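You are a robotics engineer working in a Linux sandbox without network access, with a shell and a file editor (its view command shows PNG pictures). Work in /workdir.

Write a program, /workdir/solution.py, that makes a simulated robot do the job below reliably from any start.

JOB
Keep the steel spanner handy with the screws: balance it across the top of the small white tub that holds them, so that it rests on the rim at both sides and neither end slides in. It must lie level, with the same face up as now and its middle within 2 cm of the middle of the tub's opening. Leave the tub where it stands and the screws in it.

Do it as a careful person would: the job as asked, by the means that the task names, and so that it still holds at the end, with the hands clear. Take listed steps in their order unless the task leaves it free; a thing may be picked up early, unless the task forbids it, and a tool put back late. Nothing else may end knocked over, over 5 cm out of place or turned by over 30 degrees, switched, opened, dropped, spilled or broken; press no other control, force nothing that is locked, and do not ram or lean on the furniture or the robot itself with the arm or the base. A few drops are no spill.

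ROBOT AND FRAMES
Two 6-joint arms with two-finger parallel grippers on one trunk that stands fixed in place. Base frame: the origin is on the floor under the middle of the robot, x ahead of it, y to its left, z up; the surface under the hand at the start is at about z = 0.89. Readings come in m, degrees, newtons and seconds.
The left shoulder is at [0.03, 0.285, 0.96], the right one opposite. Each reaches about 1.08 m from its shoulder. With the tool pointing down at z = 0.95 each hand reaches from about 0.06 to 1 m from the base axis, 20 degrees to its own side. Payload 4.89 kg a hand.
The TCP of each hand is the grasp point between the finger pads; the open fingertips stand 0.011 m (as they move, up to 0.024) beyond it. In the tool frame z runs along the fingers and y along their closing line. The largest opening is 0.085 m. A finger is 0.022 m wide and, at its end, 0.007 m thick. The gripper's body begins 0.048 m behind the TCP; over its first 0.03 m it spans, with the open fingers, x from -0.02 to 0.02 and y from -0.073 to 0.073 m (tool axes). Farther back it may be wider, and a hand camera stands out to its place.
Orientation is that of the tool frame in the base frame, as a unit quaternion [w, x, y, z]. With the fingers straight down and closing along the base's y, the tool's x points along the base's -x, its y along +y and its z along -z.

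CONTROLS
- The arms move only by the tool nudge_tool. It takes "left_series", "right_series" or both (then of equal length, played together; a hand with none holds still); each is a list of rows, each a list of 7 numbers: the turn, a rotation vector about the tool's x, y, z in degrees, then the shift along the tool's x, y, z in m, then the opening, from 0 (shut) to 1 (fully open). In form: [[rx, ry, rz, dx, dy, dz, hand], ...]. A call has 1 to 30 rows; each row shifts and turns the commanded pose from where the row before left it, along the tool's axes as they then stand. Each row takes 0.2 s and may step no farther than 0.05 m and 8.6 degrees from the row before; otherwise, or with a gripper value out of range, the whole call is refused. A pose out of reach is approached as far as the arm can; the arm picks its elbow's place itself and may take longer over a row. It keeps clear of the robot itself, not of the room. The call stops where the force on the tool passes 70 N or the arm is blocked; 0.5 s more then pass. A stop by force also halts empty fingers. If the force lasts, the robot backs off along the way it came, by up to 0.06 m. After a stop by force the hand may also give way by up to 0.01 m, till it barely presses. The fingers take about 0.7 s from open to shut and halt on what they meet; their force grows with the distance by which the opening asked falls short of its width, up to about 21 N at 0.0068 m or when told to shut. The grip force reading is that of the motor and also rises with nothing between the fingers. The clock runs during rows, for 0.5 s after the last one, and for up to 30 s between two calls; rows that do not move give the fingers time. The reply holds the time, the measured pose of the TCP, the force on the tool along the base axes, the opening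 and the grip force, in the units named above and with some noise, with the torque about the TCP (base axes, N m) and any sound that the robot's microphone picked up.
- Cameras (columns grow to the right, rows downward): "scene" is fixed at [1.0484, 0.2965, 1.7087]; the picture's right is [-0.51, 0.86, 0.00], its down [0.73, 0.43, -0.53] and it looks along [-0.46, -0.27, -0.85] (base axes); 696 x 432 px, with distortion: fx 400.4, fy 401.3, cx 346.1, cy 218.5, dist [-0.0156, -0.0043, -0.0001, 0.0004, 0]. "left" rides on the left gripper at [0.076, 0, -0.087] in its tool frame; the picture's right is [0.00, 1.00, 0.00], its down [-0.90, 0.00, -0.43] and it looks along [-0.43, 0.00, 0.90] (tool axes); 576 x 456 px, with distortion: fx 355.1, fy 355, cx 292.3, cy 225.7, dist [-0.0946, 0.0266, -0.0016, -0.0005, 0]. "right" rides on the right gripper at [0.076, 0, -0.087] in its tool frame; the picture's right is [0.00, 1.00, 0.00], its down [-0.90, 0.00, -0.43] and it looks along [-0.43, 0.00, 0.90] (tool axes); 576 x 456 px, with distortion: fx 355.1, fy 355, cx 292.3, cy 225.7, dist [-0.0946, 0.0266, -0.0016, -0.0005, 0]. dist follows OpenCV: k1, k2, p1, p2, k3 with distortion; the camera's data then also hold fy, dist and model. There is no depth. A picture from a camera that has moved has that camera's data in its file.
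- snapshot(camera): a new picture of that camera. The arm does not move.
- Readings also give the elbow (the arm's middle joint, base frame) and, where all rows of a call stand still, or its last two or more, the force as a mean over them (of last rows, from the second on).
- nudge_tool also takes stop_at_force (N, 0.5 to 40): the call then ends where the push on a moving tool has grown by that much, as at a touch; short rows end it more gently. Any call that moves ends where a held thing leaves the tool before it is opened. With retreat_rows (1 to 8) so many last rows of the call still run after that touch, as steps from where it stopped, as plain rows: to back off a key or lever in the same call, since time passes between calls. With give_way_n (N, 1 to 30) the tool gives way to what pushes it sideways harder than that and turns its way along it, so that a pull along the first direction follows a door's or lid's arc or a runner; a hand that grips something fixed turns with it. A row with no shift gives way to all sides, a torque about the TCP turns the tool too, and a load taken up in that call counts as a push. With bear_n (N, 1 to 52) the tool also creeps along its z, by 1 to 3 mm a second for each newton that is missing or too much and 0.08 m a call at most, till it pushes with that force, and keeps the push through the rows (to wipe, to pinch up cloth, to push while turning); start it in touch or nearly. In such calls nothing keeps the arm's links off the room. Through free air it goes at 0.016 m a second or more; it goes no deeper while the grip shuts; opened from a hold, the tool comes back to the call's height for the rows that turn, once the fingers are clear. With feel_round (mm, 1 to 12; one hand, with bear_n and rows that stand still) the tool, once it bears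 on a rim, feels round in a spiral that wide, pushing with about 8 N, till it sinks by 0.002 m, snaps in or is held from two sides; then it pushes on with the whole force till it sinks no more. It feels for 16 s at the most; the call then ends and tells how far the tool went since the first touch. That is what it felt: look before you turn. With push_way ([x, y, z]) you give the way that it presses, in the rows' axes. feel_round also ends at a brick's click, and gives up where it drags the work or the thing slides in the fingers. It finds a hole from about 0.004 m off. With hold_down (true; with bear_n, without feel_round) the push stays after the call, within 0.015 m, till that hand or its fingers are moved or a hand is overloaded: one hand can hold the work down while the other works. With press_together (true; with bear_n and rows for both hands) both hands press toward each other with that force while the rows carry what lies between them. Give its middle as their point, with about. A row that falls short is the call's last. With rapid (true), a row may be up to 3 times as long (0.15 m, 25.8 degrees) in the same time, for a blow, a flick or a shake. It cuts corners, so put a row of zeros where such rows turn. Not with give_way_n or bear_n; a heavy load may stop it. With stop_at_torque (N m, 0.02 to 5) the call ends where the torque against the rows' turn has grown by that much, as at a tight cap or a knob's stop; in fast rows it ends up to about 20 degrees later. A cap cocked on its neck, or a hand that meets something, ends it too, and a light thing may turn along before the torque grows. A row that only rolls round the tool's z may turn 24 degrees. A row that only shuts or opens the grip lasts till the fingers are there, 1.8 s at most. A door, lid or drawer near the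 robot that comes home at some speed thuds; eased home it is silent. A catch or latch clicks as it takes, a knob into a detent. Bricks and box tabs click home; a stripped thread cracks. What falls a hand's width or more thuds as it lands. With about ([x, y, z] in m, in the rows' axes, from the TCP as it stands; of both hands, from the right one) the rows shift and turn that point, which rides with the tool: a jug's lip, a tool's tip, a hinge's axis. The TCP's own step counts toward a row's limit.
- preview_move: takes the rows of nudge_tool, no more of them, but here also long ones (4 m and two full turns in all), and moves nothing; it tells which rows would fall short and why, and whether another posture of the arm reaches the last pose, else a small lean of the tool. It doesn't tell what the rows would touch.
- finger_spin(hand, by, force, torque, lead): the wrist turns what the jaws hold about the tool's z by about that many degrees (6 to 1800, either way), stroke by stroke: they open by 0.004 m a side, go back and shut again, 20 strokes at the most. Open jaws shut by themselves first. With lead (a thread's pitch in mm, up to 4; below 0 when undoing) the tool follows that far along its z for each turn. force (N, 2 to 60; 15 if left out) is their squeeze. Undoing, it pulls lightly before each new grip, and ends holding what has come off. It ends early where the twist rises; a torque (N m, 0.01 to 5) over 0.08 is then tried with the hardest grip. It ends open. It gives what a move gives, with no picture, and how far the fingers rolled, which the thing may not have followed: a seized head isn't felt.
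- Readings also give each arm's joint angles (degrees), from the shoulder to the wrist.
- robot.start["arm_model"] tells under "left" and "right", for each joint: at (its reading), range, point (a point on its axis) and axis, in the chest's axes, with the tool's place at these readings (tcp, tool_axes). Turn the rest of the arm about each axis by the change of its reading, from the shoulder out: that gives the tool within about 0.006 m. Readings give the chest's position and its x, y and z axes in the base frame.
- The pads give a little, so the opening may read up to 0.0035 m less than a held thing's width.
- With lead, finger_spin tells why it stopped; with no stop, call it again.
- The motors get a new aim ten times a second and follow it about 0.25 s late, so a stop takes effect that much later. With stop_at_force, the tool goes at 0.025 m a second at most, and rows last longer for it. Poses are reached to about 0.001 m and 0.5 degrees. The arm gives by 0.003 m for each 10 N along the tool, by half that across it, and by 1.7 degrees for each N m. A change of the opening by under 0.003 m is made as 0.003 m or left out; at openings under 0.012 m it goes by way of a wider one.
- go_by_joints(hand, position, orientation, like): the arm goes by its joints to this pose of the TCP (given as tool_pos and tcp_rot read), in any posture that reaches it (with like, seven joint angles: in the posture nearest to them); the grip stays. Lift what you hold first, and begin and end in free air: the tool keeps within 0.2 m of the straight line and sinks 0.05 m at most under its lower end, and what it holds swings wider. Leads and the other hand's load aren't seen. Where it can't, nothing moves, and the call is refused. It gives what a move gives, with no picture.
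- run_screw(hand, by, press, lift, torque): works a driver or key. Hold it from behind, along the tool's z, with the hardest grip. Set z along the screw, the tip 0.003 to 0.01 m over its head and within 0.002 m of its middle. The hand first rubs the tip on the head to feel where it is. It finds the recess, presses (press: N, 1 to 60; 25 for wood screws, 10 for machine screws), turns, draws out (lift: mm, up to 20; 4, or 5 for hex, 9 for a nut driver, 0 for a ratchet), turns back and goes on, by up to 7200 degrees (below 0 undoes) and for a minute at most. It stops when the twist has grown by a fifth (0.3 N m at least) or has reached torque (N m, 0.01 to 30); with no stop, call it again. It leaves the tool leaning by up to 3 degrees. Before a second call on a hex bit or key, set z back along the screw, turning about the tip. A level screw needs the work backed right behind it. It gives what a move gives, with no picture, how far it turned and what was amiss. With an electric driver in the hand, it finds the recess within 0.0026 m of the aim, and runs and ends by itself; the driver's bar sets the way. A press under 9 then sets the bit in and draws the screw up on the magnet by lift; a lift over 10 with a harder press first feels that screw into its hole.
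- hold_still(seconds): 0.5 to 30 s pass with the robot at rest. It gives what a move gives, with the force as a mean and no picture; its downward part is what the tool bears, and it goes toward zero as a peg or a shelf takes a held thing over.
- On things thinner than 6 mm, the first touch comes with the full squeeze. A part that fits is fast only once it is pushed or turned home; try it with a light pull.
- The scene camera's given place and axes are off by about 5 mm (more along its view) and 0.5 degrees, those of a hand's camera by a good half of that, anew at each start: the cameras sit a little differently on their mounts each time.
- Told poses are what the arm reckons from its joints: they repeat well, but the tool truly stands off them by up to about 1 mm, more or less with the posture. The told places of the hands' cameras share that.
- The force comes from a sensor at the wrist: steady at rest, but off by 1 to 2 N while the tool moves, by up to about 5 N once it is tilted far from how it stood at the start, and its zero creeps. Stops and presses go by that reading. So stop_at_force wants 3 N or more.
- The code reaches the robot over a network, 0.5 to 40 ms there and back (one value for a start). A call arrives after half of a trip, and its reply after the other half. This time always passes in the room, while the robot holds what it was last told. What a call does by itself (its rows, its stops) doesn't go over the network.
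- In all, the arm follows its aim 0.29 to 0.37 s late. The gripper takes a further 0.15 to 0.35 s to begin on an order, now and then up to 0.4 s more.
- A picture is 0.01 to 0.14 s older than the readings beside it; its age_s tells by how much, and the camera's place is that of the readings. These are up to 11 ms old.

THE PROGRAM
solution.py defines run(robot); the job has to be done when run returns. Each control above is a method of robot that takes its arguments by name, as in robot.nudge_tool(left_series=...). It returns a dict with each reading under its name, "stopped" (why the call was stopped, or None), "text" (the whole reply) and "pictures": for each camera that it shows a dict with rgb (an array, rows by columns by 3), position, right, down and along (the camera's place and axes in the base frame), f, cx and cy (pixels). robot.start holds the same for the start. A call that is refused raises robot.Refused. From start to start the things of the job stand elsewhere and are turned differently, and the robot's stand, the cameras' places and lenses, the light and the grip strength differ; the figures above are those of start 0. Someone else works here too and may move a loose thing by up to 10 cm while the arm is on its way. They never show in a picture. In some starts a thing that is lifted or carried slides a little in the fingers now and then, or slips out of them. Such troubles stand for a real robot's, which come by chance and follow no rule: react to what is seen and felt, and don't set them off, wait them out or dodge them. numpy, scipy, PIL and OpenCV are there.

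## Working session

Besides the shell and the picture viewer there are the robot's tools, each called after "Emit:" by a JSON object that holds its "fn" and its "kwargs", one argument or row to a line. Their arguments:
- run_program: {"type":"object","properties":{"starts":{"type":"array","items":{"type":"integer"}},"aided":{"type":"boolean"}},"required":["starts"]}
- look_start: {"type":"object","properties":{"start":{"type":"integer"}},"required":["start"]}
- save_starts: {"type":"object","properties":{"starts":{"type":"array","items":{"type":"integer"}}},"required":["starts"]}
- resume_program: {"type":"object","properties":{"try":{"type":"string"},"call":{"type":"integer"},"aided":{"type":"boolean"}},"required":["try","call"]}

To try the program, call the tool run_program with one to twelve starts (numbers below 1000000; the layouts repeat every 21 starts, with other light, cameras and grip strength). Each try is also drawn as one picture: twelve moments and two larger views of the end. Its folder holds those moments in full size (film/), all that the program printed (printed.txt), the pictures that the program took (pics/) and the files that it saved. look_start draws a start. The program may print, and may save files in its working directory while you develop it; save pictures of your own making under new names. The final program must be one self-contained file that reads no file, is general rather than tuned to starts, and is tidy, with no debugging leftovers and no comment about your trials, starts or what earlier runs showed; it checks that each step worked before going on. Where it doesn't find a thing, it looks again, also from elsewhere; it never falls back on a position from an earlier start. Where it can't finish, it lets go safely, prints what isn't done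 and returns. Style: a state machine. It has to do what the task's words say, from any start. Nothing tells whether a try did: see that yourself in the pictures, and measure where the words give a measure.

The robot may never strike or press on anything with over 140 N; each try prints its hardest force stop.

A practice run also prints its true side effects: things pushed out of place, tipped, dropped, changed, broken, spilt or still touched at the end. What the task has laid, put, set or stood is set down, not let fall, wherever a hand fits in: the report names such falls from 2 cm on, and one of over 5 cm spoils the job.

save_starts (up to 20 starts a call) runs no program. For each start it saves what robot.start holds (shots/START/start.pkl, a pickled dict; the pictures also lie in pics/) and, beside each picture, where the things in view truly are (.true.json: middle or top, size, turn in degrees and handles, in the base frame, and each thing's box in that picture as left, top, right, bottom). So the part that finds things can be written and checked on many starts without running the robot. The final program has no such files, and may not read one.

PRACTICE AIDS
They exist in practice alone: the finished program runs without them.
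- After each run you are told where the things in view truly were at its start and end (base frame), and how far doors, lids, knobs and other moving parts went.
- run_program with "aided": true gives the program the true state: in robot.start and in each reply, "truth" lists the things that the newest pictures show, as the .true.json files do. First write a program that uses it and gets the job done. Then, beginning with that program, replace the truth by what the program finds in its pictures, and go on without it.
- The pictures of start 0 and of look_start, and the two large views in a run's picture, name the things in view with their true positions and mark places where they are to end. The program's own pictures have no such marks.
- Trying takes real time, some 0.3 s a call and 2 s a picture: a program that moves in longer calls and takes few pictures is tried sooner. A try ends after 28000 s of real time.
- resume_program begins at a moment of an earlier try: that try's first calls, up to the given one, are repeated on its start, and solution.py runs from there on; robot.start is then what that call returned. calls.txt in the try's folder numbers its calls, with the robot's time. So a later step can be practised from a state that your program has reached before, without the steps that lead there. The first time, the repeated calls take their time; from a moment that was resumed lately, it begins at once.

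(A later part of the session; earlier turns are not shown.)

```bash
cd /workdir; cat dev/p3_arm.py
```

```text
# ---------------------------------------------------------------------------------------------
# Arms
# ---------------------------------------------------------------------------------------------

class Interrupted(Exception):
    """A move through free air did not get there."""


def pointing_down(yaw):
    return turn(yaw, 0, 180)


class Arm:
    def __init__(self, robot, hand, readings):
        self.robot, self.hand, self.readings = robot, hand, readings
        self.side = 1 if hand == "left" else -1
        self.aim = self.pose
        self.opening = FULL_OPENING
        self.height_error = 0.0             # by how much its camera sees things too high
        self.rest = Pose(np.array([0.42, 0.42 * self.side, 1.15]), pointing_down(180))

        model = robot.start["arm_model"][hand]
        point, hinge = np.array(model["point"]), np.array(model["axis"][1])
        tcp, tool_z = np.array(model["tcp"]), np.array(model["axis"][6])
        self.shoulder = point[0] + robot.start["chest position"]
        self.hand_length = abs((tcp - point[5]) @ tool_z)
        wrist = tcp - ((tcp - point[5]) @ tool_z) * tool_z
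        self.wrist_aside = (wrist - point[0]) @ hinge
        links = np.diff([point[1], point[3], point[4], wrist], axis=0)
        upper_arm, forearm, self.wrist_link = np.linalg.norm(np.cross(links, hinge), axis=1)
        self.stretch = upper_arm + forearm

    @property
    def pose(self):
        w, x, y, z = self.readings[f"{self.hand}_tcp_rot"]
        return Pose(np.array(self.readings[f"{self.hand}_tool_pos"], float),
                    Rotation.from_quat([x, y, z, w]).as_matrix())

    @property
    def width(self):
        return self.readings[f"{self.hand}_grip_width"]

    @property
    def holding(self):
        return self.opening == 0 and 0.002 < self.width < 0.035

    def posture(self, pose):
        """For a tool pose: the stretch to spare (m), the arm's heading and the wrist's twist."""
        wrist = pose.pos - self.hand_length * pose.rot[:, 2] - self.shoulder
        aside = np.clip(self.wrist_aside / np.hypot(wrist[0], wrist[1]), -1, 1)
        heading = np.arctan2(wrist[1], wrist[0]) - np.arcsin(aside)
        hinge = np.array([-np.sin(heading), np.cos(heading), 0])
        hinge_x, hinge_y, _ = hinge @ pose.rot
        twist = np.arctan2(hinge_x, hinge_y)
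        outward = pose.rot @ [-np.cos(twist), np.sin(twist), 0]
        span = np.linalg.norm(wrist - self.wrist_link * outward - self.wrist_aside * hinge)
        return self.stretch - span, np.degrees(heading), -np.degrees(twist)

    def reaches(self, pose, spare=0.005):
        stretch, _, twist = self.posture(pose)
        return stretch >= spare and abs(twist) <= 165

    def leaned_into_reach(self, pose, pivot):
        """The pose, swung about the pivot toward the shoulder as far as it takes to reach it."""
        hinge = np.cross(pose.pos - self.shoulder, UP)
        for lean in np.radians(np.arange(0, 41, 2)):
            swing = Rotation.from_rotvec(lean * hinge / np.linalg.norm(hinge)).as_matrix()
            leaned = Pose(pivot + swing @ (pose.pos - pivot), swing @ pose.rot)
            if self.posture(leaned)[0] >= 0.005:
                break
        return leaned

    def play(self, rows, **options):
        """Run rows of turn and shift; tells why they were stopped, if they were."""
        rows = [[*map(float, row), self.opening / FULL_OPENING] for row in rows]
        stopped = None
        while rows and not stopped:
            reply = self.robot.nudge_tool(**{f"{self.hand}_series": rows[:30]}, **options)
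            self.readings.update(reply)
            rows, stopped = rows[30:], reply["stopped"]
        return stopped

    def follow(self, targets, step, **options):
        """Go through the poses in straight lines, by step (m) a row; tells what stopped it."""
        rows, last = [], self.aim
        for target in targets:
            start = last
            count = int(max(np.linalg.norm(target.pos - start.pos) / step,
                            start.angle(target) / min(8, 500 * step))) + 1
            for i in range(count):
                pose = start.toward(target, (i + 1) / count)
                row = last.inverse() @ pose
                rows.append([*Rotation.from_matrix(row.rot).as_rotvec(degrees=True), *row.pos])
                last = pose
        stopped = self.play(rows, **options)
        if not stopped and (np.linalg.norm(self.pose.pos - last.pos) > 0.006
                            or self.pose.angle(last) > 3):
            stopped = "the hand fell short"
        self.aim = self.pose if stopped else last
        return stopped

    def move(self, *targets, step=0.02):
        stopped = self.follow(targets, step)
        if stopped:
            raise Interrupted(stopped)

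    def travel(self, target, step=0.035):
        """Like move, but the hand turns the way that keeps the wrist off its stops."""
        _, headings, twists = np.array([self.posture(self.aim), self.posture(target)]).T
        by = []
        if abs(np.diff(headings + twists)[0]) > 150:
            halfway = turn(np.diff(headings + twists)[0] / 2) @ self.aim.rot
            by = [Pose((self.aim.pos + target.pos) / 2, halfway)]
        self.move(*by, target, step=step)

    def feel(self, target, step=0.001, force=TOUCH_FORCE):
        """Creep toward the pose; tells whether something was touched on the way."""
        return bool(self.follow([target], step, stop_at_force=force))

    def set_opening(self, width):
        self.opening = width
        self.play([[0] * 6] * 3)

    def rise(self, z):
        """Straight up until the TCP is at least at z, leaning where the reach ends."""
        if self.aim.pos[2] < z - 0.002:
            above = self.aim.at_height(z)
            self.move(self.leaned_into_reach(above, above.apply([0, 0, fingertip_reach(self.width)])))

    def park(self):
        if np.linalg.norm(self.aim.pos - self.rest.pos) > 0.02:
            self.rise(RIM_Z + 0.07)
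            self.travel(self.rest)

    def look(self):
        """A picture from the hand's camera, once the arm and the fingers have come to rest."""
        self.play([[0] * 6] * 2)
        picture = self.robot.snapshot(camera=self.hand)["pictures"][self.hand]
        return View(picture, self.pose, self.width, self.height_error)


# ---------------------------------------------------------------------------------------------
# Planning
# ---------------------------------------------------------------------------------------------

@dataclass(frozen=True)
class Grip:
    """How the hand takes the spanner: across it, by its edges."""

    facing: int     # 0 with the hand's camera over the open end, 180 over the ring
    lean: float     # of the hand along the spanner, in degrees
    shift: float    # from the spanner's middle toward its open end
    shallow: bool   # whether the fingertips stay above the rim that the spanner lies on

    @property
    def width(self):
        return float(np.interp(self.shift, [-0.0775, -0.05, 0.02, 0.035, 0.045, 0.073],
                               [0.02, SHAFT_WIDTH, SHAFT_WIDTH, 0.0155, 0.018, 0.03]))

    @property
    def opening(self):
        return self.width + 2 * FINGER_ROOM

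    @property
    def cost(self):
        return 0.4 * bool(self.facing) + (self.lean / 10) ** 2 + abs(self.shift) / 0.012 + self.shallow

    def tool(self, spanner):
        """The tool's pose; its fingertips reach farther past a shaft that has nothing under it."""
        spanner = as_gripped(spanner)
        rot = turn(spanner.yaw, self.lean + spanner.pitch) @ pointing_down(self.facing)
        corner = FINGER_HALF_WIDTH * abs(np.sin(np.radians(self.lean)))
        tips = spanner.apply([self.shift, 0, 0])
        if on_desk(spanner):
            tips[2] = DESK_Z + corner
        elif self.shallow:
            tips[2] = RIM_Z + corner + 0.0003
        else:
            tips[2] -= 0.007
        return Pose(tips - fingertip_reach(self.width) * rot[:, 2], rot)

    def fits(self, spanner, tub):
        """Whether the fingers have room beside the tub's walls, or over them."""
        if self.shallow:
            return on_rim(spanner) and abs(self.lean) <= 4
        tool = self.tool(spanner)
        return abs(tool.pitch) <= 32 and fingers_clear(tool, self.opening, tub)


# (shift, shallow) of the grips, from the best to the last resort.
GRIP_PLACES = [(0, False), (0.01, False), (-0.01, False), (0, True),
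               *((shift, False) for shift in (0.02, -0.02, 0.035, -0.035, 0.045, -0.05, 0.073, -0.0775))]
GRIP_LEANS = (0, 4, -4, 8, -8, 12, -12, 16, -16, 21, -21, 26, -26)
FARTHEST_LAYING_SHIFT = 0.028

# Poses of the spanner across the tub, in the tub's axes, from the plainest to the most awkward.
LAYS = sorted((((skew / 9) ** 2 + (roll / 9) ** 2 + (shift / 0.005) ** 2,
                Pose(np.array([shift, 0, SHAFT_OVER_RIM]), turn(yaw + skew, 0, roll)))
               for yaw in (90, -90) for skew in (0, 8, -8, 16, -16) for shift in (0, 0.005, -0.005)
               for roll in range(-27, 28, 3)), key=lambda lay: lay[0])


def as_gripped(spanner):
    """The spanner's pose once the fingers have closed on both of its edges."""
    if on_desk(spanner):
        return Pose(spanner.pos, turn(spanner.yaw)).at_height(LYING_Z)
    return Pose(spanner.pos, turn(spanner.yaw, spanner.pitch))


def on_desk(spanner):
    return spanner.pos[2] < DESK_Z + 0.02 and abs(spanner.pitch) < 7


def on_rim(spanner):
    return abs(spanner.pos[2] - RIM_Z - SHAFT_OVER_RIM) < 0.008 and abs(spanner.pitch) < LEVEL_TOLERANCE


def well_laid(spanner, tub):
    """Whether it lies level on the rim, in the middle, with both ends well beyond the rim."""
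    local = tub.inverse() @ spanner
    ends = local.apply([(SPANNER_HALF, 0, 0), (-SPANNER_HALF, 0, 0)])[:, :2]
    return bool(on_rim(spanner) and spanner.gap(tub) < MIDDLE_TOLERANCE
                and (abs(ends) - TUB_HALF).max(1).min() > 0.02)


def fingers_clear(tool, opening, tub):
    tip = fingertip_reach(opening)
    hull = [(x, side * (opening / 2 + share * thickness), tip - up)
            for up, thickness in ((0, 0.007), (0.012, 0.013), (0.028, 0.015), (0.044, 0.022))
            for x in np.linspace(-FINGER_HALF_WIDTH, FINGER_HALF_WIDTH, 4)
            for share in (0, 0.35, 0.7, 1) for side in (1, -1)]
    outside, height = beyond_rim(tool.apply(hull), tub)
    return not np.any((abs(outside + TUB_WALL / 2) < 0.006) & (height < 0.003))


def twist_cost(arm, tool):
    """A far twisted wrist puts the hand's camera out toward whatever stands behind the work."""
    return (max(abs(arm.posture(tool)[2]) - 110, 0) / 40) ** 2


def possible_picks(arms, spanner, tub, misses):
    """(cost, arm, grip) for each way to take the spanner, as near its middle as the tub allows.

    misses counts the failed grips by (facing, shift); those that failed twice are left out.
    """
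    picks = []
    for facing, lean in itertools.product((0, 180), GRIP_LEANS):
        grips = (Grip(facing, lean, *place) for place in GRIP_PLACES if misses[facing, place[0]] < 2)
        grip = next((grip for grip in grips if grip.fits(spanner, tub)), None)
        if grip is None:
            continue
        tool = grip.tool(spanner)
        lifted = tool.shifted(clearing_lift(spanner, tub) * UP)
        picks += [(grip.cost + twist_cost(arm, tool), arm, grip)
                  for arm in arms if arm.reaches(lifted, 0.007)]
    return sorted(picks, key=lambda pick: pick[0])


def clearing_lift(spanner, tub):
    """How far the spanner has to rise for its lower end to pass over the rim."""
    lower_end = spanner.pos[2] - SPANNER_HALF * abs(spanner.rot[2, 0])
    return tub.pos[2] + CARRY_OVER_RIM - lower_end


def plan_lay(arm, tool, spanner, tub, spare=0.005, limit=np.inf):
    """(cost, tool pose) of the best way to lay the spanner, held as now, across the tub."""
    grasp, twist = spanner.inverse() @ tool, arm.posture(tool)[2]
    tub = Pose(tub.pos, turn(tub.yaw))
    best = None
    for cost, lay in LAYS:
        if cost >= limit:
            break
        target = tub @ lay @ grasp
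        if arm.reaches(target.shifted(CARRY_OVER_RIM * UP), spare):
            cost += twist_cost(arm, target) + ((arm.posture(target)[2] - twist) / 120) ** 2
            if cost < limit:
                limit, best = cost, (cost, target)
    return best


def plan_pick(picks, spanner, tub):
    """(cost, arm, grip) of the best among the picks that can also lay the spanner."""
    best, limit = None, np.inf
    for cost, arm, grip in picks:
        if cost < limit and abs(grip.shift) < FARTHEST_LAYING_SHIFT:
            lay = plan_lay(arm, grip.tool(spanner), as_gripped(spanner), tub, 0.012, limit - cost)
            if lay:
                limit = cost + lay[0]
                best = limit, arm, grip
    return best


def free_places(overview, left_by, near, tub):
    """Poses for the spanner on bare desk and well clear of the tub, the nearest first.

    left_by is where the spanner itself lay when the overview was taken.
    """
    footprint = np.array([(x, y, -SHAFT_OVER_DESK) for x in np.linspace(-0.1, 0.1, 21)
                          for y in np.linspace(-0.035, 0.035, 7)])
    steps = np.arange(-0.3, 0.31, 0.02)
    ways = sorted(itertools.product(steps, steps, (0, 30, -30, 60, -60, 90)),
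                  key=lambda way: np.hypot(way[0], way[1]) + abs(way[2]) / 600)
    for dx, dy, swing in ways:
        place = Pose(near.pos + [dx, dy, 0], turn(near.yaw + swing)).at_height(LYING_Z)
        points = place.apply(footprint)
        if beyond_rim(points, tub)[0].min() > 0.02:
            vacated = (abs(left_by.inverse().apply(points)[:, :2]) < [0.1, 0.025]).all(1)
            if (overview.bare_desk(points, tub)[0] | vacated).mean() > 0.97:
                yield place
```

```bash
cd /workdir; cat dev/p4_job.py; cat dev/p8_drop.py dev/p9_dev.py
```

```text
# ---------------------------------------------------------------------------------------------
# The job
# ---------------------------------------------------------------------------------------------

class Job:
    """Each state is a method that does one step, checks it, and returns the next state."""

    MOST_VISITS = {"survey": 6, "plan": 24, "grasp": 9, "align": 24, "set_aside": 6, "regroup": 9}

    def __init__(self, robot):
        self.robot = robot
        readings = dict(robot.start)
        self.arms = [Arm(robot, hand, readings) for hand in ("left", "right")]
        self.tub = self.spanner = None      # their poses as last seen
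        self.tub_seen = False               # whether the last look from above showed the tub
        self.face = None                    # the spanner's face that is up now
        self.wanted_face = None             # and the one that was up at first
        self.overview = None                # a view of the desk, to find free places in
        self.first_place = None             # where the spanner lay in that view
        self.looked_in_vain = []            # places without the spanner, since it was last seen
        self.grip = None
        self.misses = Counter()             # failed grips since the spanner was last lifted
        self.relay = False                  # whether this pick only moves it on the desk
        self.hold = None                    # the held spanner's pose in the tool's axes
        self.lay = None                     # the tool's pose with the spanner on the rim
        self.trouble = None

    def run(self):
        visits = dict.fromkeys(self.MOST_VISITS, 0)
        state = self.survey
        while state:
            name = state.__name__
            if name in visits:
                visits[name] += 1
                if visits[name] > self.MOST_VISITS[name]:
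                    state = self.fail(f"the step '{name}' kept failing")
            try:
                state = state()
            except (Interrupted, self.robot.Refused) as reason:
                print(f"{name}: {reason}")
                state = self.regroup

    def fail(self, trouble):
        self.trouble = trouble
        return self.give_up

    # Looking

    def scene_view(self):
        return View(self.robot.snapshot(camera="scene")["pictures"]["scene"])

    def overviews(self):
        """Views of the desk: by the scene camera, again with the arms away, then by the hands."""
        yield self.scene_view()
        self.park_all()
        yield self.scene_view()
        for arm in self.arms:
            arm.opening = FULL_OPENING
            for x, y in ((0.62, 0.15), (0.76, 0.15), (0.7, 0.02)):
                arm.travel(Pose(np.array([x, y * arm.side, 1.15]), pointing_down(180)))
                yield arm.look()
            arm.park()

    def park_all(self):
        for arm in sorted(self.arms, key=lambda other: other is not self.arm):
            arm.park()

    def look_down_on(self, tool):
        """Bring the open hand over the tool pose and look; tells whether the spanner was seen."""
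        arm = self.arm
        arm.rise(RIM_Z + 0.05)
        arm.opening = FULL_OPENING
        arm.travel(arm.leaned_into_reach(tool @ level(0.012, 0, -LOOK_HEIGHT), self.spanner.pos))
        view = arm.look()
        self.tub_seen = self.see_tub(view)
        sighting = find_spanner(view, self.tub, self.spanner)
        if sighting is None:
            self.looked_in_vain.append(self.spanner)
            return False
        self.looked_in_vain = []
        self.spanner, self.face = sighting.pose, sighting.face
        self.correct_heights()
        return True

    def correct_heights(self):
        """The known height of the rim or the desk tells how far off the hand's camera sees."""
        if self.tub_seen:
            error = self.tub.pos[2] - RIM_Z
        else:
            error = self.spanner.pos[2] - LYING_Z if on_desk(self.spanner) else 0.0
        self.arm.height_error += error
        self.tub, self.spanner = self.tub.at_height(RIM_Z), self.spanner.shifted(-error * UP)

    def see_tub(self, view):
        sighting = find_tub(view, self.tub)
        if sighting:
            self.tub = sighting.pose
        return sighting is not None

    def see_held(self, view):
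        sighting = find_spanner_at(view, self.arm.pose @ self.hold, self.face)
        if sighting:
            self.spanner = sighting.pose
            self.hold = self.arm.pose.inverse() @ sighting.pose
        return sighting is not None

    # States

    def survey(self):
        """Find the tub and the spanner anywhere on the desk; once misled, weigh all the views."""
        tubs, spanners = [], []
        for view in self.overviews():
            tubs += filter(None, [find_tub(view)])
            if tubs:
                self.overview = self.overview or view
                self.tub = best_of(tubs, 1)[0].pose.at_height(RIM_Z)
            spanners += filter(None, [find_spanner(view, self.tub, not_at=self.looked_in_vain[1:])])
            if tubs and spanners and len(self.looked_in_vain) < 2:
                break
        if not (tubs and spanners):
            print(f"survey: the {'spanner' if tubs else 'tub'} is not to be seen")
            self.looked_in_vain = []
            return self.survey
        self.spanner = best_of(spanners, 1)[0].pose
        self.first_place = self.first_place or self.spanner
        return self.plan

    def plan(self):
        """Choose the hand and the grip; where no hand does it well alone, pass the spanner over."""
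        picks = possible_picks(self.arms, self.spanner, self.tub, self.misses)
        if not picks:
            return self.fail("no hand can take the spanner where it lies")
        direct = plan_pick(picks, self.spanner, self.tub)
        handy = any(arm is self.laying_arm() and grip.lean == 0 and grip.shift == 0
                    for _, arm, grip in picks)
        if direct is None and handy:
            return self.fail("the tub is out of reach")
        self.relay = direct is None or (direct[0] > RELAY_COST and not handy and on_desk(self.spanner))
        _, arm, self.grip = picks[0] if self.relay else direct
        for other in self.arms:
            if other is not arm:
                other.park()
        self.arm = arm
        return self.approach

    def laying_arm(self):
        return min(self.arms, key=lambda arm: np.linalg.norm(self.tub.pos - arm.shoulder))

    def approach(self):
        """Go over the spanner and see exactly where it lies now."""
        spanner, tub = self.spanner, self.tub
        if not self.look_down_on(replace(self.grip, shift=0).tool(spanner)):
            return self.survey
        tool = self.grip.tool(self.spanner)
        if (spanner.gap(self.spanner) > 0.025 or spanner.angle(self.spanner) > 10
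                or tub.gap(self.tub) > 0.025 or not self.grip.fits(self.spanner, self.tub)
                or not self.arm.reaches(tool.shifted(clearing_lift(self.spanner, self.tub) * UP))):
            return self.plan
        return self.descend

    def descend(self):
        """Bring the half open fingers just over the shaft, and check that it is between them."""
        arm = self.arm
        self.misses[self.grip.facing, self.grip.shift] += 1
        ready = self.grip.tool(self.spanner).shifted(0.016 * UP)
        over = ready.at_height(max(ready.pos[2], RIM_Z + 0.04))
        arm.opening = self.grip.opening
        arm.move(arm.leaned_into_reach(over, over.pos))
        arm.set_opening(self.grip.opening)
        if arm.feel(ready, step=0.005, force=2 * TOUCH_FORCE):
            raise Interrupted("the fingers met something on their way down")
        sighting = find_spanner_at(arm.look(), self.spanner, self.face)
        if sighting is None or sighting.pose.gap(self.spanner) > 0.008:
            return self.inspect
        self.spanner = sighting.pose
        return self.grasp

    def grasp(self):
        """Close on the spanner; on the desk, a touch first tells how low the fingertips may go."""
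        arm, tool = self.arm, self.grip.tool(self.spanner)
        arm.move(tool.shifted(0.012 * UP), step=0.004)
        if on_desk(self.spanner):
            if not arm.feel(tool.shifted(-0.008 * UP)) or arm.pose.pos[2] > tool.pos[2] + 0.004:
                raise Interrupted("the fingertips did not meet the desk beside the spanner")
            sinks = fingertip_reach(self.grip.width) - fingertip_reach(arm.width)
            arm.move(tool.at_height(arm.pose.pos[2] + sinks + 0.0006))
        elif arm.feel(tool):
            arm.move(arm.aim.shifted(0.0015 * UP))
        arm.set_opening(0)
        self.spanner = as_gripped(self.spanner)
        self.hold = arm.pose.inverse() @ self.spanner
        if (abs(arm.width - self.grip.width) > 0.005
                or not find_spanner_at(arm.look(), self.spanner, self.face)):
            print("grasp: the spanner is not in the fingers as planned")
            return self.release
        self.misses.clear()
        self.wanted_face = self.wanted_face or self.face
        return self.lift

    def lift(self):
        """Raise the spanner until it would pass over the rim."""
        if self.relay:
            return self.set_aside
        self.arm.move(self.arm.aim.shifted(clearing_lift(self.spanner, self.tub) * UP), step=0.012)
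        return self.carry if self.arm.holding else self.release

    def carry(self):
        """Take the spanner to just over its place on the rim."""
        arm = self.arm
        plan = plan_lay(arm, arm.aim, arm.aim @ self.hold, self.tub)
        if plan is None:
            return self.set_aside
        self.lay = plan[1]
        arm.travel(self.lay.shifted((CARRY_OVER_RIM - SHAFT_OVER_RIM) * UP), step=0.02)
        return self.align

    def align(self):
        """See the rim and the held spanner in one picture, and correct until they line up."""
        arm = self.arm
        view = arm.look()
        if not arm.holding:
            return self.release
        tips = np.array([0, 0, fingertip_reach(arm.width)])
        if not self.see_held(view) or abs(self.hold.inverse().apply(tips)[0]) > FARTHEST_LAYING_SHIFT:
            return self.set_aside
        if not self.see_tub(view.behind(self.spanner)):
            sighting = find_tub(self.scene_view())
            if sighting is None:
                return self.set_aside
            if sighting.pose.gap(self.tub) > 0.02:
                self.tub = sighting.pose.at_height(RIM_Z)
        plan = plan_lay(arm, arm.pose, self.spanner, self.tub)
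        if plan is None or plan[1].gap(arm.pose) > 0.02 or plan[1].angle(arm.pose) > 13:
            return self.carry
        self.lay = plan[1]
        return self.lower

    def lower(self):
        """Let the spanner down until the rim bears it."""
        arm = self.arm
        above = self.lay.shifted((CARRY_OVER_RIM - SHAFT_OVER_RIM) * UP)
        arm.move(above, self.lay.shifted(0.007 * UP), step=0.005)
        touched = arm.feel(self.lay.shifted(-0.007 * UP))
        if arm.holding and not (touched and arm.pose.pos[2] < self.lay.pos[2] + 0.005):
            print("lower: the rim was not felt where it was seen")
            arm.move(above, step=0.005)
            return self.align
        return self.release

    def set_aside(self):
        """Put the spanner down on free desk, where the hand nearer to the tub can take it anew."""
        arm, taker = self.arm, self.laying_arm()
        spanner = arm.aim @ self.hold
        for place in free_places(self.overview, self.first_place, spanner, self.tub):
            target = place @ self.hold.inverse()
            lift = clearing_lift(place, self.tub) * UP
            takes = (Grip(facing, 0, 0, False).tool(place).shifted(lift) for facing in (0, 180))
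            if arm.reaches(target.shifted(lift)) and any(taker.reaches(t, 0.02) for t in takes):
                break
        else:
            return self.fail("there is no free place to take the spanner anew")
        arm.move(arm.aim.shifted(max(clearing_lift(spanner, self.tub), 0) * UP), step=0.012)
        arm.travel(target.shifted(lift), step=0.02)
        arm.move(target.shifted(0.012 * UP), step=0.01)
        if not arm.feel(target.shifted(-0.008 * UP)):
            raise Interrupted("the desk was not felt under the spanner")
        return self.release

    def release(self):
        """Open the fingers a little and draw them out."""
        arm = self.arm
        self.spanner = arm.pose @ self.hold
        self.hold = None
        arm.set_opening(self.grip.opening)
        arm.rise(arm.aim.pos[2] + 0.012)
        return self.inspect

    def inspect(self):
        """Look at the spanner from above with the empty hand."""
        tool = Pose(self.spanner.pos + 0.024 * UP, pointing_down(self.arm.aim.yaw))
        return self.judge if self.look_down_on(tool) else self.survey

    def judge(self):
        if not (self.tub_seen and well_laid(self.spanner, self.tub)):
            return self.plan
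        if self.face != self.wanted_face:
            return self.fail("the spanner lies across the tub, but with its other face up")
        return self.leave

    def leave(self):
        self.park_all()
        print(f"Done: the spanner lies across the tub, {1000 * self.spanner.gap(self.tub):.0f} mm "
              "from its middle.")

    def regroup(self):
        """After a move that was cut short: go on from what the fingers hold."""
        self.arm.aim = self.arm.pose
        self.arm.set_opening(self.arm.opening)
        if self.hold is not None:
            return self.set_aside if self.arm.holding else self.release
        return self.inspect if self.spanner else self.survey

    def give_up(self):
        """Set down what is held, take the hands away, and say what is not done."""
        arm = self.arm
        try:
            if arm.holding:
                arm.feel(arm.aim.at_height(DESK_Z), step=0.002)
                arm.set_opening(self.grip.opening)
            self.park_all()
        except (Interrupted, self.robot.Refused) as reason:
            print(f"give_up: {reason}")
        print(f"Not done: {self.trouble}.")


def run(robot):
    Job(robot).run()


# ===== development: let the spanner fall near the tub's edge =====
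_carry=Job.carry
def carry(self):
    if not hasattr(self,'rng'):
        self.rng=np.random.default_rng(int(1e4*abs(self.robot.start['left_tool_pos'][0]))+int(self.robot.start['pictures']['scene']['rgb'].sum())%9973);self.drops=0
    arm=self.arm
    plan=plan_lay(arm,arm.aim,arm.aim@self.hold,self.tub)
    if self.drops>=3 or plan is None: return _carry(self)
    self.drops+=1
    r=self.rng;end=plan[1].shifted(0.012*UP)
    for _ in range(100):
        d=r.uniform(0.03,0.1);a=r.uniform(100,260)
        t=Pose(end.pos+turn(a)@[d,0,0],turn(r.uniform(-45,45))@end.rot)
        if arm.reaches(t): break
    arm.travel(t,step=0.02)
    print('DROP at',_f(self.tub.inverse()@t@self.hold));self.robot.trail.append('DROP')
    arm.opening=0.034
    arm.follow([t.toward(end,min(1,0.015/d))],0.004)
    return self.release
Job.carry=carry


# ===== development logging =====
import builtins,pickle
_log=open('log.txt','w')
def print(*a): builtins.print(*a,file=_log,flush=True)
def _f(p): return 'None' if p is None else f"[{p.pos[0]:.4f} {p.pos[1]:.4f} {p.pos[2]:.4f}] y{p.yaw:.1f} p{p.pitch:.1f} r{np.degrees(np.arcsin(p.rot[2,1])):.1f}"
def _wrapfind(n):
    g=globals()[n]
    def w(*a,**k):
        r=g(*a,**k);print('    ',n,'None' if r is None else f'{_f(r.pose)} s={r.score:.2f} face {r.face}');return r
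    globals()[n]=w
for _n in ['find_tub','find_spanner','find_spanner_at']: _wrapfind(_n)
class _Spy:
    def __init__(s,r): s.r=r;s.start=r.start;s.Refused=r.Refused;s.n=0;s.trail=[]
    def __getattr__(s,k):
        f=getattr(s.r,k)
        def w(**a):
            s.n+=1;o=f(**a)
            if k=='snapshot':
                c=a['camera'];p=dict(o['pictures'][c]);p['rgb']=cv2.imencode('.png',p['rgb'])[1].tobytes();j=s.job
                _p=lambda q:None if q is None else (q.pos,q.rot)
                arm=[x for x in j.arms if x.hand==c]
                pickle.dump(dict(pic=p,cam=c,state=s.state,tool=_p(arm[0].pose) if arm else None,width=arm[0].width if arm else None,err=arm[0].height_error if arm else 0,tub=_p(j.tub),spanner=_p(j.spanner),hold=_p(j.hold),truth={t['name']:t for t in o.get('truth',[])}),open('snap%03d.pkl'%s.n,'wb'))
                print('    #%d snap'%s.n,a['camera'],[(t['centre'],t['yaw'],t['tilt']) for t in o.get('truth',[]) if t['name'] in('spanner','screw tub')])
            elif k=='nudge_tool':
              for h in('left','right'):
               if h+'_series' in a:
                print('    #%d'%s.n,h[0],len(a[h+'_series']),'t',o['time'],o[h+'_tool_pos'],'F',o[h+'_ft_force'],'w',o[h+'_grip_width'],o[h+'_gripper_force'],'elb',o[h+'_joint angles'][3],'j7',o[h+'_joint angles'][6],(o['stopped'] or '')[:110])
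            return o
        return w
def _wrapstate(n):
    g=getattr(Job,n)
    def w(s):
        s.robot.state=n
        if n in('survey','set_aside','regroup','give_up','lower','grasp','leave','turn_over'): s.robot.trail.append(n[:5])
        print('==',n,s.arm.hand,s.grip if n=='approach' else '',('relay' if s.relay else ''),('hold '+_f(s.hold)) if s.hold else '',('lay '+_f(s.lay)) if n=='lower' else '')
        return g(s)
    w.__name__=n;setattr(Job,n,w)
import inspect as _i
for _n,_g in list(vars(Job).items()):
    if _i.isfunction(_g) and len(_i.signature(_g).parameters)==1 and _n not in('run','scene_view','overviews','park_all','laying_arm','correct_heights'): _wrapstate(_n)
def run(robot):
    spy=_Spy(robot);spy.job=Job(spy);spy.job.run();builtins.print(*spy.trail,spy.job.trouble or '')
```

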